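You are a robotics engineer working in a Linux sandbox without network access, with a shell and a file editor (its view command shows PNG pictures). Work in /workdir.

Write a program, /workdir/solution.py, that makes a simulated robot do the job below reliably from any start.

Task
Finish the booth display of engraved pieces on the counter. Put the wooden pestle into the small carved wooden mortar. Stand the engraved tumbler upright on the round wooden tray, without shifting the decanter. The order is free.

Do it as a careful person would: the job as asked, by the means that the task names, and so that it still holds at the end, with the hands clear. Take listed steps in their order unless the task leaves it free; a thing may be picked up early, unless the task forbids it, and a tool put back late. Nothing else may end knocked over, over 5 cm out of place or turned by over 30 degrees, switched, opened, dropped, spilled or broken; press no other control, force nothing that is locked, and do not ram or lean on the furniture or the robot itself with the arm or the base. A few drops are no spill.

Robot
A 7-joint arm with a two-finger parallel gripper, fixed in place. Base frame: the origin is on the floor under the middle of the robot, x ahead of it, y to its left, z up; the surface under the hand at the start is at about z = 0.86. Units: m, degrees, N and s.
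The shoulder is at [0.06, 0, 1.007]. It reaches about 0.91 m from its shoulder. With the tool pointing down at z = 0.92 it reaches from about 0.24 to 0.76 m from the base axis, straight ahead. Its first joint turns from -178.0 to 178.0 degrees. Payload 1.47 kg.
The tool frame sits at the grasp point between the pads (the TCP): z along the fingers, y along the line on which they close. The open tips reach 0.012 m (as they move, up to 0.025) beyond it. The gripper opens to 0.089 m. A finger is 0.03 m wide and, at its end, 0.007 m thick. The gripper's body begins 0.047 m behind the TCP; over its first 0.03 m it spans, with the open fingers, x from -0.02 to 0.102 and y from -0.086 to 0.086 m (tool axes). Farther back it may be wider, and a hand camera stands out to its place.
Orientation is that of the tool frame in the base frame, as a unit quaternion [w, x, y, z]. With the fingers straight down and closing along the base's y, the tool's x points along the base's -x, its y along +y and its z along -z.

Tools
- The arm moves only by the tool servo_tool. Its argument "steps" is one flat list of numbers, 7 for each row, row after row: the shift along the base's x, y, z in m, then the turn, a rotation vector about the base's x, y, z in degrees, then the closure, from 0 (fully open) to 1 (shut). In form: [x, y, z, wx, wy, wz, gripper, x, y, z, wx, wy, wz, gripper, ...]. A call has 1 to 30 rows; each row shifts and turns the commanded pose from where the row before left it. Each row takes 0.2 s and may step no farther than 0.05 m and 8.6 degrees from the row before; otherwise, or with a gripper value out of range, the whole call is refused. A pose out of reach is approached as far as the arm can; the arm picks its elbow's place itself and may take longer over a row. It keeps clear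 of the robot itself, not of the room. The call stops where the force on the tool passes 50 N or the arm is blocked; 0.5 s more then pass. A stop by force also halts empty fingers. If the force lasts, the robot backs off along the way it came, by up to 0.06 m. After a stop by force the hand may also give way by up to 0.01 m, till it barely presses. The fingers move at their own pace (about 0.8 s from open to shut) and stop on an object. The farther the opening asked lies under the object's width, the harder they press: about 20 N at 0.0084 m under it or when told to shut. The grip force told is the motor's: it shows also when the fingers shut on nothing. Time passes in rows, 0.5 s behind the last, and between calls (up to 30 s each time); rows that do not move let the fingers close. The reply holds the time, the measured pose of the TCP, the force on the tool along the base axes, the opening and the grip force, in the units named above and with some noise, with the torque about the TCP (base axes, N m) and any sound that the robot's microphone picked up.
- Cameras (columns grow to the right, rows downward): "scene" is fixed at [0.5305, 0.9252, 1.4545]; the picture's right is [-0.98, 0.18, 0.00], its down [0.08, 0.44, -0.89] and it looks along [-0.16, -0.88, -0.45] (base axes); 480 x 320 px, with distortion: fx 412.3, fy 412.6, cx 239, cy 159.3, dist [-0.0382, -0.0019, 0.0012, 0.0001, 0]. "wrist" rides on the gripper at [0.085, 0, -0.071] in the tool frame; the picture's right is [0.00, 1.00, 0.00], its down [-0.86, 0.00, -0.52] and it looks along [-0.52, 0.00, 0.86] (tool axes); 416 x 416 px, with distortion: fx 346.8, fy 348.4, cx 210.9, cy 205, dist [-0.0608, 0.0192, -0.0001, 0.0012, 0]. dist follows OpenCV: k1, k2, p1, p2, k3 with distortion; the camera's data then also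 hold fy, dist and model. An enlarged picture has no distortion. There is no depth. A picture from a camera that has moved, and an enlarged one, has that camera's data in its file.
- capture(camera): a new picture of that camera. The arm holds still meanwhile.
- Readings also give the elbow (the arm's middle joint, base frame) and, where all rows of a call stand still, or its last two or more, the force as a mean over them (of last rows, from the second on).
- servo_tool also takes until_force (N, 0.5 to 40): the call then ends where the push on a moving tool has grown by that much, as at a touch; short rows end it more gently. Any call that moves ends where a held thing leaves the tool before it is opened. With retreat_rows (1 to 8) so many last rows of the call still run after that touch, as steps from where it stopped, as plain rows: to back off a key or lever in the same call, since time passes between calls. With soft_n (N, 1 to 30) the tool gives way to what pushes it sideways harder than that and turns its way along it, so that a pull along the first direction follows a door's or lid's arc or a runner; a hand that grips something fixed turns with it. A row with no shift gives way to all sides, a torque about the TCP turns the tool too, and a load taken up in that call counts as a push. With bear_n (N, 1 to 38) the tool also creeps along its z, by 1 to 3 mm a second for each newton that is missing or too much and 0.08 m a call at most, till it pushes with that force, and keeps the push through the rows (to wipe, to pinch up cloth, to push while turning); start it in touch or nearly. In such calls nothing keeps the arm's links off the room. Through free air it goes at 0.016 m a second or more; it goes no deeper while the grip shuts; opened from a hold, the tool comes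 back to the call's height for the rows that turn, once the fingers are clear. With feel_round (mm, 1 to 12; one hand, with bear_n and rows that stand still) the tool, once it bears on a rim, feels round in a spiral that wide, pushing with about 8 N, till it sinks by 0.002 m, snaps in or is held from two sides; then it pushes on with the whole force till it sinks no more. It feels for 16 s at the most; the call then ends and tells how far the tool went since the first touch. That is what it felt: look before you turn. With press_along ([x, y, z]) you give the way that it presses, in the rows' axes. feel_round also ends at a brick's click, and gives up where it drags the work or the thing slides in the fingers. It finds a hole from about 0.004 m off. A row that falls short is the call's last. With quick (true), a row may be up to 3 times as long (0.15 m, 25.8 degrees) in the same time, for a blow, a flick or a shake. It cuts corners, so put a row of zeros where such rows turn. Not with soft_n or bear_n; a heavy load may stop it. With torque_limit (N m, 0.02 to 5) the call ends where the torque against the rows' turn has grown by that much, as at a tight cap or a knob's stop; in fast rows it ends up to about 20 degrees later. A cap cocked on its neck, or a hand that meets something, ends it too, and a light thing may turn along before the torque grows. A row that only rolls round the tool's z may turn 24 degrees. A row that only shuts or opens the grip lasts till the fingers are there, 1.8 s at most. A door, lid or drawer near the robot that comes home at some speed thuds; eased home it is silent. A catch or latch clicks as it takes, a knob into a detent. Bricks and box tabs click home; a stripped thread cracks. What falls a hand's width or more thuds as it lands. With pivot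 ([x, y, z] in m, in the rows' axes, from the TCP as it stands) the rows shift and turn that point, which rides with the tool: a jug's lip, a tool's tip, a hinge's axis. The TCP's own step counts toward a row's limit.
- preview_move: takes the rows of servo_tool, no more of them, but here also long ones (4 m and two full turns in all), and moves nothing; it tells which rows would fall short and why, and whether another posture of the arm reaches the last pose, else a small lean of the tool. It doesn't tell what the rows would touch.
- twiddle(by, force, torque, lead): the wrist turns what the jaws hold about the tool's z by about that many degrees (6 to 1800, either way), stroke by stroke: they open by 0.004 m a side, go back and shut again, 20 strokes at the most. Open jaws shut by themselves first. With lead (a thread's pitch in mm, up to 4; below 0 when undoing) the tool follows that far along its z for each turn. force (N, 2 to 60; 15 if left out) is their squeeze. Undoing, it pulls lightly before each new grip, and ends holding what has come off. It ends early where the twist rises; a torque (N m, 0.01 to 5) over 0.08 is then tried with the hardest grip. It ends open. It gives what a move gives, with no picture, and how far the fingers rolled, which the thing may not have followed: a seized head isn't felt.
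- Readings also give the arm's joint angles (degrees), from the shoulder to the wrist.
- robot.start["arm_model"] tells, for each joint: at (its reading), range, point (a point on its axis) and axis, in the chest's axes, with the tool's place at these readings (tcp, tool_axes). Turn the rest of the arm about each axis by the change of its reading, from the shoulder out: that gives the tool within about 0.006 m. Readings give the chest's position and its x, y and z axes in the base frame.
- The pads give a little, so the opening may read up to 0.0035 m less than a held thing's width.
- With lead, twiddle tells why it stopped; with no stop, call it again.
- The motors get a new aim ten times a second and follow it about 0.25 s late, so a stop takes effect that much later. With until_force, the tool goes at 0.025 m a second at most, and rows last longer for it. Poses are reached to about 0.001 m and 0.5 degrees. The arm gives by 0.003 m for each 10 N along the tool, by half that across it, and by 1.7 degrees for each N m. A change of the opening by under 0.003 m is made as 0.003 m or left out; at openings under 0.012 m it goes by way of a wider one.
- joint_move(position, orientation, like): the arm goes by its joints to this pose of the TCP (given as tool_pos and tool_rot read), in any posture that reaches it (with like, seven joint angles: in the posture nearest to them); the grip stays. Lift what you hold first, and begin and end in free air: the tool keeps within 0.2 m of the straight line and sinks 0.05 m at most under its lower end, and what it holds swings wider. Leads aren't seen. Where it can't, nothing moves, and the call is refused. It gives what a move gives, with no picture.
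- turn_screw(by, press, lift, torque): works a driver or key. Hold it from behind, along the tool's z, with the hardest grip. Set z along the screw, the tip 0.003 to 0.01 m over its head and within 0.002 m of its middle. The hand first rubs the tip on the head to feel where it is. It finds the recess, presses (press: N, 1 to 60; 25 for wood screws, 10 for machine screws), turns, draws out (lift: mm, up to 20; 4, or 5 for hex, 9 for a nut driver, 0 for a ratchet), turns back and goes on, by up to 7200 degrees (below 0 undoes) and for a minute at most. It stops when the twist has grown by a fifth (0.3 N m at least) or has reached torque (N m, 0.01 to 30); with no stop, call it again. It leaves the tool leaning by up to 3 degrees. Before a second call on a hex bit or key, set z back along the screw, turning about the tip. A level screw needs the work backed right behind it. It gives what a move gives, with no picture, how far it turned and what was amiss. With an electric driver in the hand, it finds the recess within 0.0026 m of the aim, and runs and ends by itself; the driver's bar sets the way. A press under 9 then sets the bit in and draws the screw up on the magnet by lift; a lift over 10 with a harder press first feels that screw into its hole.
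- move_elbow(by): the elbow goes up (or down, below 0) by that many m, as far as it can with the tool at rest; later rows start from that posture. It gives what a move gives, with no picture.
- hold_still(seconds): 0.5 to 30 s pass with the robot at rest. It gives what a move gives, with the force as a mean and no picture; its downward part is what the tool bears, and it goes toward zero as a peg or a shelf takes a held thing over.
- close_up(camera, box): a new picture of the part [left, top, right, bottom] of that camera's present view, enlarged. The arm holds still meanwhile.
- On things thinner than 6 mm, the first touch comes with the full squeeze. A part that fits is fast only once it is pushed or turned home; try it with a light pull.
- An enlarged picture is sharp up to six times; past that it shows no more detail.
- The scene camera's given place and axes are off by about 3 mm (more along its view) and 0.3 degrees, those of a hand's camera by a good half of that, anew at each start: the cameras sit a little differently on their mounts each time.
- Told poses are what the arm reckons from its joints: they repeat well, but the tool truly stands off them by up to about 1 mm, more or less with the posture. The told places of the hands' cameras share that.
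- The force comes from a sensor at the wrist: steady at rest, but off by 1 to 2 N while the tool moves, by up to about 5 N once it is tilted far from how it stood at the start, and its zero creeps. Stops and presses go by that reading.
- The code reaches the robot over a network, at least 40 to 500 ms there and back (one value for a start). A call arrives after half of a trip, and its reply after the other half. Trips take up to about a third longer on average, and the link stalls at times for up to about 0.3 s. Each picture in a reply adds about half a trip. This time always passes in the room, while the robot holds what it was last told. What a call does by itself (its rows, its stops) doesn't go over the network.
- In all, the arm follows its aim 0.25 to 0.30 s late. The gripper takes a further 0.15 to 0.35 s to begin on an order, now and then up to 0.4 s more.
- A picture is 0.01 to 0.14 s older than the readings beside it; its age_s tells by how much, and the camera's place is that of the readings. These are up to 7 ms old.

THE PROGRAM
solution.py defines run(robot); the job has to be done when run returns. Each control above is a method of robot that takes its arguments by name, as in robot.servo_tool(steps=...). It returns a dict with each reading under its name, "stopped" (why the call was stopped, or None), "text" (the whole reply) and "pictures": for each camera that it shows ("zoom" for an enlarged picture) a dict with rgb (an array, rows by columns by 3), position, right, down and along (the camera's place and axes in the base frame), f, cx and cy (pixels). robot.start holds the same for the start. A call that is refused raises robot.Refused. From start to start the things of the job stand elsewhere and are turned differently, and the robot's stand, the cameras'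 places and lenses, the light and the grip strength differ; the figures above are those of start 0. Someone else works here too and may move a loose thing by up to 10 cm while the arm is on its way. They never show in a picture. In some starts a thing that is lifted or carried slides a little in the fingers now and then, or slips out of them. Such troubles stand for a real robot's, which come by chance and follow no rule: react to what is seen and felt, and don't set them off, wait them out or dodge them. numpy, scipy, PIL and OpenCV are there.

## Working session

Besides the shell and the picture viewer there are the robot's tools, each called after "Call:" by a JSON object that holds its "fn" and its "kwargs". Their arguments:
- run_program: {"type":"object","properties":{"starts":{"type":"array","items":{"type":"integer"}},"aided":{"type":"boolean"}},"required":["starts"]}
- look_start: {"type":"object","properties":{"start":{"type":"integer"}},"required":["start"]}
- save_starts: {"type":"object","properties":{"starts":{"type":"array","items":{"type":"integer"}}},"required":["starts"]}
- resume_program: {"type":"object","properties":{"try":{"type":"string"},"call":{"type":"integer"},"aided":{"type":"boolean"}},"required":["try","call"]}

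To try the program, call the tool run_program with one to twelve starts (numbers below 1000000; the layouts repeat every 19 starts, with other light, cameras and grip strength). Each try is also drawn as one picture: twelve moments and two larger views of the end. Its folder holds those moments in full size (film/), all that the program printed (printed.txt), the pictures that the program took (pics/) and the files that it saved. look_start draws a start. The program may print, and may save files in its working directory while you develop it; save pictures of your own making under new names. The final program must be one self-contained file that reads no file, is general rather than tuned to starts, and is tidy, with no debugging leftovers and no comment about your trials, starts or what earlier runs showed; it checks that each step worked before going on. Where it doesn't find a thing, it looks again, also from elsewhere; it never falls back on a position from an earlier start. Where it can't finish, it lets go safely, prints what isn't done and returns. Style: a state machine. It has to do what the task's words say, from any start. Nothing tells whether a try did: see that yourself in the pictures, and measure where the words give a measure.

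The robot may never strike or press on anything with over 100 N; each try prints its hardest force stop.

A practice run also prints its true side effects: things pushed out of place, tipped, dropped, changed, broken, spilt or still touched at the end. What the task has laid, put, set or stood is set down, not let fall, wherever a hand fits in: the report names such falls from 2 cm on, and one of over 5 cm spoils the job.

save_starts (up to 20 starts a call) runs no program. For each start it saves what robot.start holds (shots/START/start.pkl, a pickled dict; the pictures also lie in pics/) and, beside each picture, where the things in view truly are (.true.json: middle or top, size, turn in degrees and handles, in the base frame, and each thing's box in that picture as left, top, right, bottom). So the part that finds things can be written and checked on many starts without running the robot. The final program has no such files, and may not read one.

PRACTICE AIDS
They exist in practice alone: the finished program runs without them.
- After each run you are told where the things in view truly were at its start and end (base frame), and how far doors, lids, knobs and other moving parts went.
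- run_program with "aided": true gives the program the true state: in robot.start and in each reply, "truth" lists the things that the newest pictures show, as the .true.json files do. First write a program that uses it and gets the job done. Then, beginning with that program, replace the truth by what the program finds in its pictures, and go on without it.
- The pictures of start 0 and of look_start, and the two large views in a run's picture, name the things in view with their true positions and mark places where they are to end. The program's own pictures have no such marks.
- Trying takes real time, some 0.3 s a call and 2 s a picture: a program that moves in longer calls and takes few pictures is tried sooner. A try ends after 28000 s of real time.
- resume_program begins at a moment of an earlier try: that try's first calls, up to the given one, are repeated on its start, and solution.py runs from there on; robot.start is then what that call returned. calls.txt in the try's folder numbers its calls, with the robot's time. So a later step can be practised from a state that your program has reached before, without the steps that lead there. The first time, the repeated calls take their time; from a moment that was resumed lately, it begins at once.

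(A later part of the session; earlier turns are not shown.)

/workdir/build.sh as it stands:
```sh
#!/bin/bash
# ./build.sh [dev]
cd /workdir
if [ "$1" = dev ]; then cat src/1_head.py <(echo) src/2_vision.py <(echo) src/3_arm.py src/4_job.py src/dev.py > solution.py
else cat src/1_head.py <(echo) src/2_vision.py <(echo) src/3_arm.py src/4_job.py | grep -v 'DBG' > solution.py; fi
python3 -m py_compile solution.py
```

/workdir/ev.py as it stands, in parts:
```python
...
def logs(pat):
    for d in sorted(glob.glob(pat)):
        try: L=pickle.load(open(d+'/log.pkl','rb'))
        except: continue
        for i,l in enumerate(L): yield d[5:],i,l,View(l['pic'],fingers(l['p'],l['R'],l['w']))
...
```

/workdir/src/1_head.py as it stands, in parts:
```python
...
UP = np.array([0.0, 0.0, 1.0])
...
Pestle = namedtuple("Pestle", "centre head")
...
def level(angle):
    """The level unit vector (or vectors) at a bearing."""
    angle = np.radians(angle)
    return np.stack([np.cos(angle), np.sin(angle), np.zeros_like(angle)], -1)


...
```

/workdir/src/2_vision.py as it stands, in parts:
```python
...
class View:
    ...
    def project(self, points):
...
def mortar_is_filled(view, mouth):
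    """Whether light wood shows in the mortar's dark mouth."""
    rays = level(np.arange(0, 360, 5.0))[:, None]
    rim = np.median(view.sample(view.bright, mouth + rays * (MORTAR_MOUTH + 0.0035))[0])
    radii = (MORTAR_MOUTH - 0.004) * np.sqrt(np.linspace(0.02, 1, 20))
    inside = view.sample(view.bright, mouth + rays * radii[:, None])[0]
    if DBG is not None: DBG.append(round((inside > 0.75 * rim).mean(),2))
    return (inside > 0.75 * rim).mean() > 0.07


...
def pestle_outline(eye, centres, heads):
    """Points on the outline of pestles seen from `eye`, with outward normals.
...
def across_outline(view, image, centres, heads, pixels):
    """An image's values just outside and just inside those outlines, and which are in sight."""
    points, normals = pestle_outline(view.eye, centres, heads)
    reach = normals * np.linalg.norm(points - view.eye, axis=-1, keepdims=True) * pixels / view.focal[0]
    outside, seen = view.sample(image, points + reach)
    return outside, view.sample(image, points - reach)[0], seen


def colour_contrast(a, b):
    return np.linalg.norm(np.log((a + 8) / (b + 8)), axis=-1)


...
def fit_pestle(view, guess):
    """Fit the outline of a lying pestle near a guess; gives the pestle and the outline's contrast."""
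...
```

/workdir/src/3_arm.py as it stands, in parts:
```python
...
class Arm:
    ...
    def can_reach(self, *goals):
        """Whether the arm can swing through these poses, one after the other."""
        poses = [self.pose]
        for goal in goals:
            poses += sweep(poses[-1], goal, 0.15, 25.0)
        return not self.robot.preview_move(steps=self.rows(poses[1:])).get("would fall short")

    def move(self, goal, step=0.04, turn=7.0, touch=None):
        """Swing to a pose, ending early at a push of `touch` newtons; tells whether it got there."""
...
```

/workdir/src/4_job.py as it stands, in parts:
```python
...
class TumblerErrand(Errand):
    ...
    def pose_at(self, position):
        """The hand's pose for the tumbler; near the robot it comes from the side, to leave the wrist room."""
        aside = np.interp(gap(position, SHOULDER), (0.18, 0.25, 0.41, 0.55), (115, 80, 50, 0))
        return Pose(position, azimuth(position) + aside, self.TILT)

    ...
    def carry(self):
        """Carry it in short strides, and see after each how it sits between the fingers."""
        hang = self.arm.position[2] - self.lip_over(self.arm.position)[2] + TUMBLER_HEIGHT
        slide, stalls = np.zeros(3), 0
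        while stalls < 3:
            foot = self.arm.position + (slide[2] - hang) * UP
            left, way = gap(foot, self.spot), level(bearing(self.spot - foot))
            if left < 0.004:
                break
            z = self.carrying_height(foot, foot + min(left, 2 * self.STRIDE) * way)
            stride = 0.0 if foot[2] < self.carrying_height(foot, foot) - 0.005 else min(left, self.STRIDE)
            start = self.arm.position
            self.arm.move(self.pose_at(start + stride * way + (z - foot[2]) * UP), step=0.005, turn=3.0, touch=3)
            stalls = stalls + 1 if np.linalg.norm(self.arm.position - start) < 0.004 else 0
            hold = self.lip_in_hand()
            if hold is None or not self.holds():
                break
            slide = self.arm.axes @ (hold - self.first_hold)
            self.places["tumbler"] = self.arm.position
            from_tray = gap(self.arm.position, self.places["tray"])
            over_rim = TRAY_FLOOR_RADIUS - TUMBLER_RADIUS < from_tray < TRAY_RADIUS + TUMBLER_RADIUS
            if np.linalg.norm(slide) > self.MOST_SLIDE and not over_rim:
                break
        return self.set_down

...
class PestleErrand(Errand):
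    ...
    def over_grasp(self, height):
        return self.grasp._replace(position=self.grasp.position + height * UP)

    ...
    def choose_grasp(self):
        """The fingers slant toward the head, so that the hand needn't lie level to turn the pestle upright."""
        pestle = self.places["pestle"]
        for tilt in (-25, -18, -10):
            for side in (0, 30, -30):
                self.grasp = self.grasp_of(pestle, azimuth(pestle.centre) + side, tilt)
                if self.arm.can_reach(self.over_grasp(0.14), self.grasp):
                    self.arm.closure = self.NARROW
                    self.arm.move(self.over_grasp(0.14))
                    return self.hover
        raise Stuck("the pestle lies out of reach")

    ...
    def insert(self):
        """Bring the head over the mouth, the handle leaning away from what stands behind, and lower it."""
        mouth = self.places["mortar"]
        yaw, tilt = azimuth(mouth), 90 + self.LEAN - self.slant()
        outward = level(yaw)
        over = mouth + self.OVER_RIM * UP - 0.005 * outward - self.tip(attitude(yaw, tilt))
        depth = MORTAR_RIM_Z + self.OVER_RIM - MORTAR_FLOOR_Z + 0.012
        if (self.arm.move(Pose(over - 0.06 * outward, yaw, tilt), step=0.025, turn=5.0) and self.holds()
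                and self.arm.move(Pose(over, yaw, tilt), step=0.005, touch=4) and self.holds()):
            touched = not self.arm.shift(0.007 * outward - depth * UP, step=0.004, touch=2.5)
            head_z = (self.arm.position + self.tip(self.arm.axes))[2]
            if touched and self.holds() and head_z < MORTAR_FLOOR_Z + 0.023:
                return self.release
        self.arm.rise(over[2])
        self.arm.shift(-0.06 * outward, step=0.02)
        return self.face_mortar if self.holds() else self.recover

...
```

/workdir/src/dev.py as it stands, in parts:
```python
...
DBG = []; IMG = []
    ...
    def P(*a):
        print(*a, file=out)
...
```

```bash
cd /workdir && python3 - <<'E'
s=open('src/2_vision.py').read()
s=s.replace('''    if DBG is not None: DBG.append(round((inside > 0.75 * rim).mean(),2))
    return (inside > 0.75 * rim).mean() > 0.07''','''    if DBG is not None: DBG.append(round(float(np.quantile(inside, 0.9) / rim),2))
    return np.quantile(inside, 0.9) > 0.62 * rim''')
open('src/2_vision.py','w').write(s)
s=open('src/4_job.py').read()
s=s.replace('''            self.arm.move(self.pose_at(start + stride * way + (z - foot[2]) * UP), step=0.005, turn=3.0, touch=3)
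''','''            self.arm.move(self.pose_at(start + stride * way + (z - foot[2]) * UP),
                          step=0.005, turn=3.0, touch=3 if stride else None)
''')
s=s.replace('''                if self.arm.can_reach(self.over_grasp(0.14), self.grasp):
                    self.arm.closure = self.NARROW
                    self.arm.move(self.over_grasp(0.14))''','''                overview = self.grasp._replace(position=self.grasp.position + 0.14 * UP - 0.03 * pestle.head)
                if self.arm.can_reach(overview, self.grasp):
                    self.arm.closure = self.NARROW
                    self.arm.move(overview)''')
s=s.replace("MORTAR_FLOOR_Z + 0.012","MORTAR_FLOOR_Z + 0.018").replace("depth * UP, step=0.004,","depth * UP, step=0.0045,")
open('src/4_job.py','w').write(s)
E
./build.sh dev; grep -v '^   ->' runs/008_start8/out.txt | cut -c1-150 | awk '/T.grip/{f=1} f{print; n++} n>36{exit}'
```

```text
T.grip
    28.5 [0.2854, 0.293, 0.9338] 110 35 F [-0.3, -0.5, 0.2] w 0.089 0.1 [  29  -24    7  151   48   53 -105] 
    look 9
      dbg [[1.0, 0.77, 0.63, 0.49, 0.3]]
    30.9 [0.2859, 0.2929, 0.9344] 110 35 F [-0.2, -0.4, 0.4] w 0.073 27.6 [  29  -24    7  151   48   53 -105] 
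    look 10
      dbg [[1.0, 0.97, 0.63, 0.47, 0.29]]
T.carry
    32.3 [0.2854, 0.2934, 0.9354] 110 35 F [-0.3, -0.6, -2.7] w 0.073 27.4 [  29  -24    7  151   48   53 -105] stopped in row 3: the force on the too
    look 11
      dbg [[1.0, 0.97, 0.6, 0.45, 0.31]]
    34.0 [0.2858, 0.2933, 0.9528] 110 35 F [-0.1, -0.3, -3.1] w 0.073 28.2 [  29  -26    7  150   46   55 -102] 
    look 12
      dbg [[1.0, 1.0, 0.59, 0.47, 0.33]]
    37.0 [0.3292, 0.3189, 0.953] 97 35 F [-0.2, -0.2, -3.1] w 0.073 27.7 [ 28 -20  10 146  50  46 -93] 
    look 13
      dbg [[1.0, 1.0, 0.57, 0.32, 0.34]]
    40.1 [0.3714, 0.3443, 0.9523] 78 35 F [-0.2, -0.3, -3.2] w 0.073 27.7 [ 27 -15  16 144  51  30 -76] 
    look 14
      dbg [[1.0, 1.0, 0.57, 0.29, 0.3]]
    41.8 [0.3824, 0.3513, 0.9562] 74 35 F [-0.1, -0.3, 0.0] w 0.0736 0.1 [ 26 -13  18 143  50  26 -70] stopped in row 5: the force on the tool changed
    look 15
      dbg [[0.64, 1.0, 0.98, 0.87, 0.66]]
T.set_down
    43.2 [0.3822, 0.3514, 0.9563] 74 35 F [0.1, 0.1, 0.2] w 0.0717 27.4 [ 26 -13  18 143  50  26 -70] stopped in row 3: the force on the tool changed 
T.release
    44.8 [0.3822, 0.3515, 0.9563] 74 35 F [0.0, -0.4, 0.1] w 0.089 0.1 [ 26 -13  18 143  50  26 -70] 
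    46.1 [0.3825, 0.351, 1.0061] 74 35 F [-0.2, -0.6, -0.1] w 0.089 0.0 [ 24 -18  18 139  43  35 -62] 
T.inspect
    look 16
T.hover
    47.1 [0.3814, 0.3517, 0.994] 74 35 F [-0.2, -0.3, 0.0] w 0.089 0.1 [ 25 -17  18 140  44  33 -63] 
    look 17
T.grip
    50.6 [0.3817, 0.3515, 0.9342] 74 35 F [0.0, -0.4, -0.1] w 0.089 0.0 [ 28 -11  17 144  54  23 -74] 
    look 18
      dbg [[1.0, 0.63, 0.55, 0.33, 0.32]]
```

Call:
{"fn": "run_program", "kwargs": {"starts": [19,20,21,22,23,24,25,26,27,28,29,30], "aided": true}}

```text
start 19: the program ran to its end; ended at 505 s after 263 calls; force stops 0; side effects: none; picture: runs/009_start19/film.png
truly, at the start (base frame, m): wooden pestle middle [0.289, 0.27, 0.872], turned -90.0 degrees; wooden mortar middle [0.673, 0.22, 0.912], turned -41.0 degrees; engraved tumbler middle [0.317, 0.1, 0.909], turned 73.0 degrees; wooden tray top [0.745, -0.097, 0.872], turned -90.0 degrees; wooden coaster middle [0.52, -0.13, 0.862], turned -87.0 degrees; glass tile middle [0.525, -0.275, 0.862], turned -92.0 degrees; slate coaster middle [0.518, 0.01, 0.862], turned -92.0 degrees
truly, at the end (base frame, m): wooden pestle middle [0.289, 0.27, 0.872], turned -90.0 degrees; wooden mortar middle [0.673, 0.22, 0.912], turned -41.0 degrees; engraved tumbler middle [0.695, -0.075, 0.921], turned -32.0 degrees; wooden tray top [0.745, -0.097, 0.872], turned -90.0 degrees; heart stencil middle [0.53, 0.315, 0.86], turned -94.0 degrees; diamond stencil middle [0.535, 0.45, 0.86], turned -88.0 degrees; star stencil middle [0.535, 0.18, 0.86], turned -87.0 degrees
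truly, parts that move: second string upper planter turns from 0 (shut) to 12 (open) degrees: 0 at the start, 0 to 0 on the way, 0 at the end; red turn button turns from 0 (shut) to 90 (open) degrees: -0 at the start, -0 to -0 on the way, -0 at the end; first string lower planter turns from 0 (shut) to 12 (open) degrees: 0 at the start, 0 to 0 on the way, 0 at the end; second string lower planter turns from 0 (shut) to 12 (open) degrees: 0 at the start, 0 to 0 on the way, 0 at the end; top left drawer unit drawer slides from 0 (shut) to 475 (open) mm: 0 at the start, 0 to 0 on the way, 0 at the end
Done: standing the tumbler on the tray.
Not done: putting the pestle into the mortar (the step 'approach' keeps failing).

start 20: the program ran to its end; ended at 158 s after 79 calls; force stops 0; side effects: none; picture: runs/009_start20/film.png
truly, at the start (base frame, m): wooden pestle middle [0.049, 0.431, 0.872], turned -45.0 degrees; wooden mortar middle [0.355, 0.657, 0.912], turned 56.0 degrees; engraved tumbler middle [0.37, 0.269, 0.909], turned -20.0 degrees; wooden tray top [0.631, 0.494, 0.872], turned -45.0 degrees
truly, at the end (base frame, m): wooden pestle middle [0.348, 0.644, 0.953], turned 159.0 degrees; wooden mortar middle [0.355, 0.657, 0.912], turned 56.0 degrees; engraved tumbler middle [0.591, 0.463, 0.921], turned -72.0 degrees; wooden tray top [0.631, 0.494, 0.872], turned -45.0 degrees; slate coaster middle [0.394, 0.409, 0.862], turned -47.0 degrees; star stencil middle [0.286, 0.541, 0.86], turned -42.0 degrees; heart stencil middle [0.187, 0.633, 0.86], turned -49.0 degrees; wooden coaster middle [0.495, 0.311, 0.862], turned -42.0 degrees
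truly, parts that move: red turn button turns from 0 (shut) to 90 (open) degrees: -0 at the start, -0 to -0 on the way, -0 at the end; first string upper planter turns from 0 (shut) to 12 (open) degrees: -0 at the start, -0 to -0 on the way, -0 at the end; first string lowest planter turns from 0 (shut) to 12 (open) degrees: 0 at the start, 0 to 0 on the way, 0 at the end; first string lower planter turns from 0 (shut) to 12 (open) degrees: 0 at the start, 0 to 0 on the way, 0 at the end; second string lower planter turns from 0 (shut) to 12 (open) degrees: 0 at the start, 0 to 0 on the way, 0 at the end; top left drawer unit drawer slides from 0 (shut) to 475 (open) mm: 0 at the start, 0 to 0 on the way, 0 at the end; left counter cupboard door turns from 0 (shut) to 108 (open) degrees: 0 at the start, 0 to 0 on the way, 0 at the end
Done: standing the tumbler on the tray.
Done: putting the pestle into the mortar.

start 21: the program ran to its end; ended at 119 s after 83 calls; force stops 0; side effects: none; picture: runs/009_start21/film.png
truly, at the start (base frame, m): wooden pestle middle [0.289, 0.22, 0.872], turned -90.0 degrees; wooden mortar middle [0.681, 0.14, 0.912], turned 172.0 degrees; engraved tumbler middle [0.335, -0.2, 0.909], turned 15.0 degrees; wooden tray top [0.745, -0.147, 0.872], turned -90.0 degrees; star stencil middle [0.535, 0.13, 0.86], turned -87.0 degrees; heart stencil middle [0.53, 0.265, 0.86], turned -94.0 degrees
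truly, at the end (base frame, m): wooden pestle middle [0.666, 0.136, 0.953], turned 100.0 degrees; wooden mortar middle [0.681, 0.14, 0.912], turned 172.0 degrees; engraved tumbler middle [0.692, -0.141, 0.921], turned -22.0 degrees; wooden tray top [0.745, -0.147, 0.872], turned -90.0 degrees; star stencil middle [0.535, 0.13, 0.86], turned -87.0 degrees; slate coaster middle [0.518, -0.04, 0.862], turned -92.0 degrees; heart stencil middle [0.53, 0.265, 0.86], turned -94.0 degrees; wooden coaster middle [0.52, -0.18, 0.862], turned -87.0 degrees; air plant middle [0.691, 0.399, 1.011], turned -90.0 degrees; glass stopper middle [0.828, -0.154, 1.087], turned -110.0 degrees
truly, parts that move: first string upper planter turns from 0 (shut) to 12 (open) degrees: -0 at the start, -0 to -0 on the way, -0 at the end; red turn button turns from 0 (shut) to 90 (open) degrees: -0 at the start, -0 to -0 on the way, -0 at the end; first string lowest planter turns from 0 (shut) to 12 (open) degrees: 0 at the start, 0 to 0 on the way, 0 at the end; first string lower planter turns from 0 (shut) to 12 (open) degrees: 0 at the start, 0 to 0 on the way, 0 at the end; second string lower planter turns from 0 (shut) to 12 (open) degrees: 0 at the start, 0 to 0 on the way, 0 at the end; top left drawer unit drawer slides from 0 (shut) to 475 (open) mm: 0 at the start, 0 to 0 on the way, 0 at the end; left counter cupboard door turns from 0 (shut) to 108 (open) degrees: 0 at the start, 0 to 0 on the way, 0 at the end
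Done: standing the tumbler on the tray.
Done: putting the pestle into the mortar.

start 22: the program ran to its end; ended at 139 s after 89 calls; force stops 0; side effects: none; picture: runs/009_start22/film.png
truly, at the start (base frame, m): wooden pestle middle [0.389, 0.22, 0.872], turned -90.0 degrees; wooden mortar middle [0.81, 0.278, 0.912], turned -90.0 degrees; engraved tumbler middle [0.403, -0.104, 0.909], turned 19.0 degrees; wooden tray top [0.845, -0.147, 0.872], turned -90.0 degrees; wooden coaster middle [0.62, -0.18, 0.862], turned -87.0 degrees
truly, at the end (base frame, m): wooden pestle middle [0.795, 0.273, 0.953], turned 107.0 degrees; wooden mortar middle [0.81, 0.278, 0.912], turned -90.0 degrees; engraved tumbler middle [0.798, -0.128, 0.921], turned -34.0 degrees; wooden tray top [0.845, -0.147, 0.872], turned -90.0 degrees; star stencil middle [0.635, 0.13, 0.86], turned -87.0 degrees; heart stencil middle [0.63, 0.265, 0.86], turned -94.0 degrees; slate coaster middle [0.618, -0.04, 0.862], turned -92.0 degrees
truly, parts that move: first string upper planter turns from 0 (shut) to 12 (open) degrees: -0 at the start, -0 to -0 on the way, -0 at the end; red turn button turns from 0 (shut) to 90 (open) degrees: -0 at the start, -0 to -0 on the way, -0 at the end; first string lowest planter turns from 0 (shut) to 12 (open) degrees: 0 at the start, 0 to 0 on the way, 0 at the end; first string lower planter turns from 0 (shut) to 12 (open) degrees: 0 at the start, 0 to 0 on the way, 0 at the end; second string lower planter turns from 0 (shut) to 12 (open) degrees: 0 at the start, 0 to 0 on the way, 0 at the end; top left drawer unit drawer slides from 0 (shut) to 475 (open) mm: 0 at the start, 0 to 0 on the way, 0 at the end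; left counter cupboard door turns from 0 (shut) to 108 (open) degrees: 0 at the start, 0 to 0 on the way, 0 at the end
Done: standing the tumbler on the tray.
Done: putting the pestle into the mortar.

start 23: the program ran to its end; ended at 161 s after 78 calls; force stops 0; side effects: none; picture: runs/009_start23/film.png
truly, at the start (base frame, m): wooden pestle middle [0.084, 0.395, 0.872], turned -45.0 degrees; wooden mortar middle [0.366, 0.608, 0.912], turned -31.0 degrees; engraved tumbler middle [0.414, 0.227, 0.909], turned 70.0 degrees; wooden tray top [0.666, 0.458, 0.872], turned -45.0 degrees; star stencil middle [0.322, 0.506, 0.86], turned -42.0 degrees; slate coaster middle [0.43, 0.374, 0.862], turned -47.0 degrees; heart stencil middle [0.223, 0.598, 0.86], turned -49.0 degrees
truly, at the end (base frame, m): wooden pestle middle [0.358, 0.596, 0.953], turned 155.0 degrees; wooden mortar middle [0.366, 0.608, 0.912], turned -31.0 degrees; engraved tumbler middle [0.622, 0.432, 0.921], turned 32.0 degrees; wooden tray top [0.666, 0.458, 0.872], turned -45.0 degrees; star stencil middle [0.322, 0.506, 0.86], turned -42.0 degrees; slate coaster middle [0.43, 0.374, 0.862], turned -47.0 degrees; heart stencil middle [0.223, 0.598, 0.86], turned -49.0 degrees
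truly, parts that move: first string upper planter turns from 0 (shut) to 12 (open) degrees: -0 at the start, -0 to -0 on the way, -0 at the end; red turn button turns from 0 (shut) to 90 (open) degrees: -0 at the start, -0 to -0 on the way, -0 at the end; first string lowest planter turns from 0 (shut) to 12 (open) degrees: 0 at the start, 0 to 0 on the way, 0 at the end; first string lower planter turns from 0 (shut) to 12 (open) degrees: 0 at the start, 0 to 0 on the way, 0 at the end; second string lower planter turns from 0 (shut) to 12 (open) degrees: 0 at the start, 0 to 0 on the way, 0 at the end; top left drawer unit drawer slides from 0 (shut) to 475 (open) mm: 0 at the start, 0 to 0 on the way, 0 at the end; left counter cupboard door turns from 0 (shut) to 108 (open) degrees: 0 at the start, 0 to 0 on the way, 0 at the end
Done: standing the tumbler on the tray.
Done: putting the pestle into the mortar.

start 24: the program ran to its end; ended at 189 s after 118 calls; force stops 0; side effects: none; picture: runs/009_start24/film.png
truly, at the start (base frame, m): wooden pestle middle [0.289, 0.27, 0.872], turned -90.0 degrees; wooden mortar middle [0.651, 0.201, 0.912], turned 4.0 degrees; engraved tumbler middle [0.373, 0.047, 0.909], turned -126.0 degrees; wooden tray top [0.745, -0.097, 0.872], turned -90.0 degrees; slate coaster middle [0.518, 0.01, 0.862], turned -92.0 degrees; wooden coaster middle [0.52, -0.13, 0.862], turned -87.0 degrees; glass tile middle [0.525, -0.275, 0.862], turned -92.0 degrees
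truly, at the end (base frame, m): wooden pestle middle [0.637, 0.196, 0.953], turned 111.0 degrees; wooden mortar middle [0.651, 0.201, 0.912], turned 4.0 degrees; engraved tumbler middle [0.7, -0.078, 0.921], turned 150.0 degrees; star stencil middle [0.535, 0.18, 0.86], turned -87.0 degrees; slate coaster middle [0.518, 0.01, 0.862], turned -92.0 degrees; heart stencil middle [0.53, 0.315, 0.86], turned -94.0 degrees; wooden coaster middle [0.52, -0.13, 0.862], turned -87.0 degrees
truly, parts that move: first string upper planter turns from 0 (shut) to 12 (open) degrees: -0 at the start, -0 to -0 on the way, -0 at the end; red turn button turns from 0 (shut) to 90 (open) degrees: -0 at the start, -0 to -0 on the way, -0 at the end; first string lower planter turns from 0 (shut) to 12 (open) degrees: 0 at the start, 0 to 0 on the way, 0 at the end; second string lowest planter turns from 0 (shut) to 12 (open) degrees: 0 at the start, 0 to 0 on the way, 0 at the end; second string lower planter turns from 0 (shut) to 12 (open) degrees: 0 at the start, 0 to 0 on the way, 0 at the end; top left drawer unit drawer slides from 0 (shut) to 475 (open) mm: 0 at the start, 0 to 0 on the way, 0 at the end; left counter cupboard door turns from 0 (shut) to 108 (open) degrees: 0 at the start, 0 to 0 on the way, 0 at the end
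Done: standing the tumbler on the tray.
Done: putting the pestle into the mortar.

start 25: the program ran to its end; ended at 136 s after 99 calls; force stops 0; side effects: none; picture: runs/009_start25/film.png
truly, at the start (base frame, m): wooden pestle middle [0.049, 0.431, 0.872], turned -45.0 degrees; wooden mortar middle [0.351, 0.688, 0.912], turned -132.0 degrees; engraved tumbler middle [0.3, 0.229, 0.909], turned 86.0 degrees; wooden tray top [0.631, 0.494, 0.872], turned -45.0 degrees
truly, at the end (base frame, m): wooden pestle middle [0.346, 0.674, 0.953], turned 142.0 degrees; wooden mortar middle [0.351, 0.688, 0.912], turned -133.0 degrees; engraved tumbler middle [0.585, 0.466, 0.921], turned 15.0 degrees; wooden tray top [0.631, 0.494, 0.872], turned -45.0 degrees; star stencil middle [0.286, 0.541, 0.86], turned -42.0 degrees; slate coaster middle [0.395, 0.409, 0.862], turned -47.0 degrees; heart stencil middle [0.187, 0.633, 0.86], turned -49.0 degrees; wooden coaster middle [0.495, 0.311, 0.862], turned -42.0 degrees
truly, parts that move: red turn button turns from 0 (shut) to 90 (open) degrees: -0 at the start, -0 to -0 on the way, -0 at the end; first string upper planter turns from 0 (shut) to 12 (open) degrees: -0 at the start, -0 to -0 on the way, -0 at the end; first string lowest planter turns from 0 (shut) to 12 (open) degrees: 0 at the start, 0 to 0 on the way, 0 at the end; first string lower planter turns from 0 (shut) to 12 (open) degrees: 0 at the start, 0 to 0 on the way, 0 at the end; second string lower planter turns from 0 (shut) to 12 (open) degrees: 0 at the start, 0 to 0 on the way, 0 at the end; top left drawer unit drawer slides from 0 (shut) to 475 (open) mm: 0 at the start, 0 to 0 on the way, 0 at the end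; left counter cupboard door turns from 0 (shut) to 108 (open) degrees: 0 at the start, 0 to 0 on the way, 0 at the end
Done: standing the tumbler on the tray.
Done: putting the pestle into the mortar.

start 26: the program ran to its end; ended at 132 s after 90 calls; force stops 0; side effects: none; picture: runs/009_start26/film.png
truly, at the start (base frame, m): wooden pestle middle [0.389, 0.27, 0.872], turned -90.0 degrees; wooden mortar middle [0.81, 0.328, 0.912], turned -90.0 degrees; engraved tumbler middle [0.426, -0.107, 0.909], turned 75.0 degrees; wooden tray top [0.845, -0.097, 0.872], turned -90.0 degrees; heart stencil middle [0.63, 0.315, 0.86], turned -94.0 degrees
truly, at the end (base frame, m): wooden pestle middle [0.797, 0.322, 0.953], turned 110.0 degrees; wooden mortar middle [0.81, 0.328, 0.912], turned -90.0 degrees; engraved tumbler middle [0.794, -0.081, 0.921], turned 29.0 degrees; wooden tray top [0.845, -0.097, 0.872], turned -90.0 degrees; star stencil middle [0.635, 0.18, 0.86], turned -87.0 degrees; slate coaster middle [0.618, 0.01, 0.862], turned -92.0 degrees; heart stencil middle [0.63, 0.315, 0.86], turned -94.0 degrees
truly, parts that move: first string upper planter turns from 0 (shut) to 12 (open) degrees: -0 at the start, -0 to -0 on the way, -0 at the end; first string lowest planter turns from 0 (shut) to 12 (open) degrees: 0 at the start, 0 to 0 on the way, 0 at the end; first string lower planter turns from 0 (shut) to 12 (open) degrees: 0 at the start, 0 to 0 on the way, 0 at the end; second string lower planter turns from 0 (shut) to 12 (open) degrees: 0 at the start, 0 to 0 on the way, 0 at the end; top left drawer unit drawer slides from 0 (shut) to 475 (open) mm: 0 at the start, 0 to 0 on the way, 0 at the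 end; left counter cupboard door turns from 0 (shut) to 108 (open) degrees: 0 at the start, 0 to 0 on the way, 0 at the end
Done: standing the tumbler on the tray.
Done: putting the pestle into the mortar.

start 27: the program ran to its end; ended at 381 s after 213 calls; force stops 0; side effects: none; picture: runs/009_start27/film.png
truly, at the start (base frame, m): wooden pestle middle [0.049, 0.431, 0.872], turned -45.0 degrees; wooden mortar middle [0.262, 0.719, 0.912], turned 148.0 degrees; engraved tumbler middle [0.288, 0.292, 0.909], turned 12.0 degrees; wooden tray top [0.631, 0.494, 0.872], turned -45.0 degrees
truly, at the end (base frame, m): wooden pestle middle [0.259, 0.704, 0.953], turned 168.0 degrees; wooden mortar middle [0.262, 0.719, 0.912], turned 148.0 degrees; engraved tumbler middle [0.587, 0.473, 0.921], turned -58.0 degrees; wooden tray top [0.631, 0.494, 0.872], turned -45.0 degrees; star stencil middle [0.286, 0.541, 0.86], turned -42.0 degrees; slate coaster middle [0.395, 0.409, 0.862], turned -47.0 degrees; heart stencil middle [0.187, 0.633, 0.86], turned -49.0 degrees
truly, parts that move: red turn button turns from 0 (shut) to 90 (open) degrees: -0 at the start, -0 to -0 on the way, -0 at the end; first string upper planter turns from 0 (shut) to 12 (open) degrees: -0 at the start, -0 to -0 on the way, -0 at the end; first string lowest planter turns from 0 (shut) to 12 (open) degrees: 0 at the start, 0 to 0 on the way, 0 at the end; first string lower planter turns from 0 (shut) to 12 (open) degrees: 0 at the start, 0 to 0 on the way, 0 at the end; second string lower planter turns from 0 (shut) to 12 (open) degrees: 0 at the start, 0 to 0 on the way, 0 at the end; top left drawer unit drawer slides from 0 (shut) to 475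 (open) mm: 0 at the start, 0 to 0 on the way, 0 at the end; left counter cupboard door turns from 0 (shut) to 108 (open) degrees: 0 at the start, 0 to 0 on the way, 0 at the end
Done: standing the tumbler on the tray.
Done: putting the pestle into the mortar.

start 28: the program ran to its end; ended at 142 s after 82 calls; force stops 0; side effects: none; picture: runs/009_start28/film.png
truly, at the start (base frame, m): wooden pestle middle [0.049, 0.431, 0.872], turned -45.0 degrees; wooden mortar middle [0.349, 0.641, 0.912], turned -90.0 degrees; engraved tumbler middle [0.258, 0.27, 0.909], turned -11.0 degrees; wooden tray top [0.631, 0.494, 0.872], turned -45.0 degrees
truly, at the end (base frame, m): wooden pestle middle [0.342, 0.627, 0.953], turned 154.0 degrees; wooden mortar middle [0.349, 0.641, 0.912], turned -90.0 degrees; engraved tumbler middle [0.592, 0.465, 0.921], turned -87.0 degrees; wooden tray top [0.631, 0.494, 0.872], turned -45.0 degrees; slate coaster middle [0.394, 0.409, 0.862], turned -47.0 degrees; star stencil middle [0.286, 0.541, 0.86], turned -42.0 degrees; heart stencil middle [0.187, 0.633, 0.86], turned -49.0 degrees; wooden coaster middle [0.495, 0.311, 0.862], turned -42.0 degrees
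truly, parts that move: red turn button turns from 0 (shut) to 90 (open) degrees: -0 at the start, -0 to -0 on the way, -0 at the end; first string upper planter turns from 0 (shut) to 12 (open) degrees: -0 at the start, -0 to -0 on the way, -0 at the end; first string lowest planter turns from 0 (shut) to 12 (open) degrees: 0 at the start, 0 to 0 on the way, 0 at the end; first string lower planter turns from 0 (shut) to 12 (open) degrees: 0 at the start, 0 to 0 on the way, 0 at the end; second string lower planter turns from 0 (shut) to 12 (open) degrees: 0 at the start, 0 to 0 on the way, 0 at the end; top left drawer unit drawer slides from 0 (shut) to 475 (open) mm: 0 at the start, 0 to 0 on the way, 0 at the end; left counter cupboard door turns from 0 (shut) to 108 (open) degrees: 0 at the start, 0 to 0 on the way, 0 at the end
Done: standing the tumbler on the tray.
Done: putting the pestle into the mortar.

start 29: the program ran to its end; ended at 165 s after 104 calls; force stops 0; side effects: none; picture: runs/009_start29/film.png
truly, at the start (base frame, m): wooden pestle middle [0.289, 0.27, 0.872], turned -90.0 degrees; wooden mortar middle [0.71, 0.328, 0.912], turned -90.0 degrees; engraved tumbler middle [0.355, 0.134, 0.909], turned -58.0 degrees; wooden tray top [0.745, -0.097, 0.872], turned -90.0 degrees
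truly, at the end (base frame, m): wooden pestle middle [0.696, 0.319, 0.954], turned 102.0 degrees; wooden mortar middle [0.71, 0.328, 0.912], turned -90.0 degrees; engraved tumbler middle [0.698, -0.073, 0.921], turned -136.0 degrees; star stencil middle [0.535, 0.18, 0.86], turned -87.0 degrees; heart stencil middle [0.53, 0.315, 0.86], turned -94.0 degrees; slate coaster middle [0.518, 0.01, 0.862], turned -92.0 degrees; air plant middle [0.691, 0.449, 1.011], turned -90.0 degrees; diamond stencil middle [0.535, 0.45, 0.86], turned -88.0 degrees
truly, parts that move: first string upper planter turns from 0 (shut) to 12 (open) degrees: -0 at the start, -0 to -0 on the way, -0 at the end; red turn button turns from 0 (shut) to 90 (open) degrees: -0 at the start, -0 to -0 on the way, -0 at the end; first string lowest planter turns from 0 (shut) to 12 (open) degrees: 0 at the start, 0 to 0 on the way, 0 at the end; first string lower planter turns from 0 (shut) to 12 (open) degrees: 0 at the start, 0 to 0 on the way, 0 at the end; second string lower planter turns from 0 (shut) to 12 (open) degrees: 0 at the start, 0 to 0 on the way, 0 at the end; top left drawer unit drawer slides from 0 (shut) to 475 (open) mm: 0 at the start, 0 to 0 on the way, 0 at the end; left counter cupboard door turns from 0 (shut) to 108 (open) degrees: 0 at the start, 0 to 0 on the way, 0 at the end; lamp knob turns from 0 (shut) to 90 (open) degrees: 90 at the start, 90 to 90 on the way, 90 at the end
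Done: standing the tumbler on the tray.
Done: putting the pestle into the mortar.

start 30: the program ran to its end; ended at 150 s after 86 calls; force stops 0; side effects: none; picture: runs/009_start30/film.png
truly, at the start (base frame, m): wooden pestle middle [0.013, 0.466, 0.872], turned -45.0 degrees; wooden mortar middle [0.266, 0.709, 0.912], turned 155.0 degrees; engraved tumbler middle [0.189, 0.393, 0.909], turned -121.0 degrees; wooden tray top [0.595, 0.529, 0.872], turned -45.0 degrees; slate coaster middle [0.359, 0.444, 0.862], turned -47.0 degrees; wooden coaster middle [0.459, 0.347, 0.862], turned -42.0 degrees; star stencil middle [0.251, 0.576, 0.86], turned -42.0 degrees
truly, at the end (base frame, m): wooden pestle middle [0.262, 0.695, 0.952], turned 163.0 degrees; wooden mortar middle [0.266, 0.709, 0.912], turned 155.0 degrees; engraved tumbler middle [0.559, 0.493, 0.921], turned 163.0 degrees; wooden tray top [0.595, 0.529, 0.872], turned -45.0 degrees; slate coaster middle [0.359, 0.444, 0.862], turned -47.0 degrees; star stencil middle [0.251, 0.576, 0.86], turned -42.0 degrees; heart stencil middle [0.152, 0.668, 0.86], turned -49.0 degrees; wooden coaster middle [0.459, 0.347, 0.862], turned -42.0 degrees
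truly, parts that move: red turn button turns from 0 (shut) to 90 (open) degrees: -0 at the start, -0 to -0 on the way, -0 at the end; first string upper planter turns from 0 (shut) to 12 (open) degrees: -0 at the start, -0 to -0 on the way, -0 at the end; second string upper planter turns from 0 (shut) to 12 (open) degrees: 0 at the start, 0 to 0 on the way, 0 at the end; first string lower planter turns from 0 (shut) to 12 (open) degrees: 0 at the start, 0 to 0 on the way, 0 at the end; second string lowest planter turns from 0 (shut) to 12 (open) degrees: 0 at the start, 0 to 0 on the way, 0 at the end; second string lower planter turns from 0 (shut) to 12 (open) degrees: 0 at the start, 0 to 0 on the way, 0 at the end; top left drawer unit drawer slides from 0 (shut) to 475 (open) mm: 0 at the start, 0 to 0 on the way, 0 at the end; left counter cupboard door turns from 0 (shut) to 108 (open) degrees: 0 at the start, 0 to 0 on the way, 0 at the end
Done: standing the tumbler on the tray.
Done: putting the pestle into the mortar.
```

```bash
cd /workdir && cat > st.sh <<'E'
#!/bin/bash
for d in runs/$1_start*; do echo -n "${d##*start}: "; grep STATES $d/out.txt | sed 's/STATES //; s/T.begin T.choose_spot T.approach P.begin P.inspect$/$/; s/T.begin T.choose_spot T.approach/Tstart/g; s/T.hover T.grip T.carry T.set_down T.release T.inspect/TRIP/g; s/P.approach P.choose_grasp P.hover/PAIM/g; s/P.grip P.carry P.face_mortar P.insert P.release P.inspect/PUT/g; s/P.begin P.inspect/Pstart/g'; done
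E
chmod +x st.sh; ./st.sh 009;  grep -v '^   ->' runs/009_start19/out.txt | cut -c1-170 | awk '/P.approach/{f=1} f{print; n++} n>20{exit}'; grep -v '^   ->' runs/009_start27/out.txt | cut -c1-170 | awk '/P.approach/{f=1} f{print; n++} n>20{exit}'
```

```text
19: Tstart TRIP Pstart PAIM PAIM PAIM PAIM PAIM PAIM PAIM PAIM PAIM PAIM P.let_go Tstart Pstart PAIM PAIM PAIM PAIM PAIM PAIM PAIM PAIM PAIM PAIM P.let_go
20: Tstart TRIP Pstart PAIM PUT $
21: Tstart TRIP Pstart PAIM PUT $
22: Tstart TRIP Pstart PAIM PUT $
23: Tstart TRIP Pstart PAIM PUT $
24: Tstart TRIP Pstart PAIM PUT $
25: Tstart TRIP TRIP Pstart PAIM PUT $
26: Tstart TRIP Pstart PAIM PUT $
27: Tstart TRIP Pstart PAIM PAIM PAIM PAIM PAIM PAIM PAIM PAIM PAIM PAIM P.let_go Tstart Pstart PAIM PAIM PAIM PUT
28: Tstart TRIP Pstart PAIM PUT $
29: Tstart T.hover T.approach TRIP TRIP Pstart PAIM PUT $
30: Tstart TRIP Pstart PAIM PUT $
P.approach
    84.4 [0.3042, 0.291, 1.2005] 50 20 F [0.1, -0.3, 0.2] w 0.089 0.0 [ 48 -31   1 114   1  77  -1] 
    85.6 [0.2868, 0.2684, 1.1497] 50 20 F [0.2, 0.0, -0.2] w 0.089 0.1 [ 48 -39   1 127   1  72  -1] 
    look 24 ('pestle', [0.289, 0.27, 0.872], -90.0, 90) ('mortar', [0.673, 0.22, 0.912], -41.0, 0) ('tumbler', [0.695, -0.075, 0.921], -32.0, 0)
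      dbg [0.64, 0.99, [(0.262, 0.26), (0.257, 0.03)]]
P.choose_grasp
    preview every row is in reach
    91.3 [0.2122, 0.269, 1.0293] 179 -25 F [0.1, -0.1, -0.1] w 0.0579 0.0 [ 80 -41  -1 146 -27  72 -93] 
P.hover
    look 25 ('pestle', [0.289, 0.27, 0.872], -90.0, 90) ('mortar', [0.673, 0.22, 0.912], -41.0, 0) ('tumbler', [0.695, -0.075, 0.921], -32.0, 0)
      dbg [0.34]
    96.3 [0.2468, 0.2716, 0.9407] 180 -25 F [-0.2, -0.2, -0.1] w 0.0579 0.1 [ 75 -34  -6 156 -34  54 -91] 
    look 26 ('pestle', [0.289, 0.27, 0.872], -90.0, 90) ('mortar', [0.673, 0.22, 0.912], -41.0, 0) ('tumbler', [0.695, -0.075, 0.921], -32.0, 0)
      dbg [0.11, 0.76]
P.approach
    98.6 [0.2464, 0.2714, 1.0403] 180 -25 F [0.0, -0.2, -0.1] w 0.0579 0.0 [ 78 -39  -5 143 -29  70 -98] 
    103.4 [0.3056, 0.29, 1.2001] 50 19 F [-0.4, 0.0, -0.1] w 0.0579 0.1 [ 50 -30   0 113   0  78   0] 
    104.4 [0.3054, 0.2904, 1.2002] 50 20 F [0.0, -0.1, 0.0] w 0.0579 0.1 [ 48 -31   1 114   1  77  -1] 
    105.6 [0.2898, 0.2717, 1.1495] 50 20 F [-0.1, 0.0, 0.2] w 0.0579 0.0 [ 48 -38   1 127   1  71  -1] 
    look 27 ('pestle', [0.289, 0.27, 0.872], -90.0, 90) ('mortar', [0.673, 0.22, 0.912], -41.0, 0) ('tumbler', [0.695, -0.075, 0.921], -32.0, 0)
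      dbg [0.62, 1.0, [(0.253, 0.28), (0.246, 0.06)]]
P.approach
    75.4 [0.2099, 0.5292, 1.1493] 74 55 F [0.2, 0.2, 0.0] w 0.0888 0.0 [ 41 -20  33 131  34  14 -26] 
    77.6 [0.0505, 0.3798, 1.2003] 91 20 F [0.1, 0.1, -0.3] w 0.0888 0.0 [ 46 -37  27 113  23  82 -20] 
    79.3 [0.0501, 0.3799, 1.2001] 91 20 F [0.0, 0.1, 0.0] w 0.0888 0.1 [ 88 -31   2 114   2  77  -1] 
    80.5 [0.049, 0.43, 1.1503] 91 20 F [0.3, -0.2, 0.7] w 0.0888 0.0 [ 87 -24   3 117   2  68  -1] 
    look 24 ('pestle', [0.049, 0.431, 0.872], -45.0, 90) ('mortar', [0.262, 0.719, 0.912], 148.0, 0) ('tumbler', [0.587, 0.473, 0.921], -58.0, 0)
      dbg [0.5, 0.99, [(0.237, 0.28), (0.232, 0.04)]]
P.choose_grasp
    preview every row is in reach
    86.2 [-0.0032, 0.3781, 1.0301] 225 -25 F [0.2, 0.0, 0.0] w 0.0581 0.1 [ 110  -28    2  138  -25   62 -104] 
P.hover
    look 25 ('pestle', [0.049, 0.431, 0.872], -45.0, 90) ('mortar', [0.262, 0.719, 0.912], 148.0, 0) ('tumbler', [0.587, 0.473, 0.921], -58.0, 0)
      dbg [0.47]
    91.0 [0.0182, 0.4003, 0.94] 224 -25 F [0.1, -0.1, 0.1] w 0.0581 0.2 [105 -19   0 146 -31  45 -99] 
    look 26 ('pestle', [0.049, 0.431, 0.872], -45.0, 90) ('mortar', [0.262, 0.719, 0.912], 148.0, 0) ('tumbler', [0.587, 0.473, 0.921], -58.0, 0)
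      dbg [0.17, 0.77]
P.approach
    93.3 [0.0187, 0.4008, 1.0408] 225 -25 F [0.1, -0.1, -0.1] w 0.0581 0.1 [ 108  -25   -1  134  -26   61 -107] 
    98.2 [0.0506, 0.3797, 1.1994] 92 20 F [0.0, -0.1, 0.0] w 0.0581 0.0 [ 86 -31   3 114   3  77  -3] 
    99.2 [0.0506, 0.38, 1.1998] 91 20 F [0.2, 0.1, -0.1] w 0.0581 0.1 [ 88 -31   2 114   1  78  -1] 
    100.3 [0.05, 0.4305, 1.1503] 91 20 F [-0.2, 0.5, 0.4] w 0.0581 0.0 [ 88 -24   3 117   2  67  -1] 
```

```bash
cd /workdir && cat > ev5.py <<'E'
exec(open('ev.py').read().split("if __name__")[0])
ims=[]
for d,i,l,V in logs(sys.argv[1]):
    if l['tag'] in('P.hover','pes_lo','pes_hi') and i<int(sys.argv[2]) and 'wooden pestle' in l['known']:
        K=l['known']['wooden pestle']; T=Pestle(np.array(K['centre']),level(K['yaw']+90))
        DBG.clear(); p,c=fit_pestle(V,T)
        o,ins,seen=across_outline(V,V.rgb,p.centre[None],p.head[None],1.5); a=(colour_contrast(o,ins)*seen)[0]
        o,ins,seen=across_outline(V,V.rgb,p.centre[None],p.head[None],6); b=(colour_contrast(o,ins)*seen)[0]
        q=lambda x:np.quantile(x,(.05,.15,.3,.5))*100
        print(d[4:],i,round(l['p'][2],2),(p.centre-T.centre)[:2]*1000,round(c,2),q(a),q(b))
        if l['p'][2]<0.95 and d[4:] in('start19','start27','start20','start22') and len(ims)<40 and not any(n==d for n,_ in ims):
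            im=cv2.resize(np.asarray(l['pic']['rgb'],np.uint8)[...,::-1],None,fx=2,fy=2)
            for x in V.project(pestle_outline(V.eye,p.centre[None],p.head[None])[0][0]): cv2.circle(im,(int(x[0]*2+.5),int(x[1]*2+.5)),2,(0,255,0),-1)
            ims.append((d,im[120:660,270:570]))
if ims: cv2.imwrite('v/a.png',np.hstack([m for _,m in ims]))
E
python3 ev5.py 'runs/009*' 30
```

```text
start19 25 1.03 [0.5 2. ] 0.3 [34.8 42.4 44.9 58.5] [48.  52.4 56.  71.4]
start19 26 0.94 [4.7 1.8] 0.28 [ 5.8 14.1 33.6 44.1] [24.8 45.5 51.6 63.7]
start19 28 1.03 [0.2 2. ] 0.3 [38.4 42.6 46.4 56.4] [48.5 51.5 55.  69.1]
start19 29 0.94 [5.3 1.8] 0.28 [ 6.3 14.  30.8 44.6] [35.6 48.2 55.  63.7]
start20 22 1.03 [-1.5 -5.5] 0.25 [35.2 40.9 48.1 52.2] [47.1 56.6 61.9 72.6]
start20 23 0.94 [-1.3 -4.2] 0.27 [31.8 35.4 42.5 48.9] [49.9 55.8 62.7 69. ]
start21 24 1.03 [1.  0.3] 0.3 [41.4 48.4 54.7 63.7] [47.5 53.9 58.4 68.1]
start21 25 0.94 [0.5 0.5] 0.31 [35.3 41.7 47.7 56.2] [48.2 52.8 61.2 73.8]
start22 24 1.03 [-1.3  1.8] 0.26 [31.4 36.9 43.3 52.3] [49.3 57.  59.9 65.5]
start22 25 0.94 [-2.5  2.3] 0.29 [29.7 31.9 34.7 43.6] [48.7 57.5 60.5 72.7]
start23 21 1.03 [ 0.3 -1.8] 0.3 [36.8 44.  53.8 63.9] [48.4 55.5 60.9 68. ]
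start23 22 0.94 [-0.3 -2.2] 0.32 [38.8 43.5 49.1 56.5] [49.  55.5 62.7 69.9]
start25 29 1.03 [-1.  -1.5] 0.3 [43.4 54.1 59.5 70.3] [48.9 55.7 60.7 69.1]
start26 24 1.03 [-2.5  2. ] 0.29 [42.5 46.3 58.8 70.1] [51.4 55.6 60.4 65.7]
start26 25 0.94 [-3.3  2. ] 0.33 [36.3 42.7 52.9 59.4] [53.3 56.5 63.8 75.5]
start27 25 1.03 [0.5 0. ] 0.26 [33.1 46.4 52.6 60.4] [48.9 54.8 60.3 70.8]
start27 26 0.94 [2.5 2.5] 0.26 [ 5.4 16.7 37.7 44.2] [41.  44.5 53.  63.2]
start27 28 1.03 [0.8 0. ] 0.26 [38.9 42.7 51.1 54.1] [48.  54.5 58.5 69.8]
start27 29 0.94 [2.3 2.2] 0.26 [ 3.4 17.  35.5 45.8] [43.2 50.3 56.8 65.1]
start28 23 1.03 [-2.8 -2.5] 0.28 [41.5 45.5 51.4 61.8] [43.  53.8 59.8 68. ]
start28 24 0.94 [-3.  -2.5] 0.31 [35.4 37.6 45.  54.9] [48.5 53.9 60.3 74.1]
start30 23 1.03 [-3.  -0.2] 0.29 [36.9 41.  45.  57.3] [50.6 55.7 60.3 66.7]
start30 24 0.94 [-3.8 -0.5] 0.31 [30.  34.3 42.7 51.5] [51.1 53.2 62.7 71.8]
```

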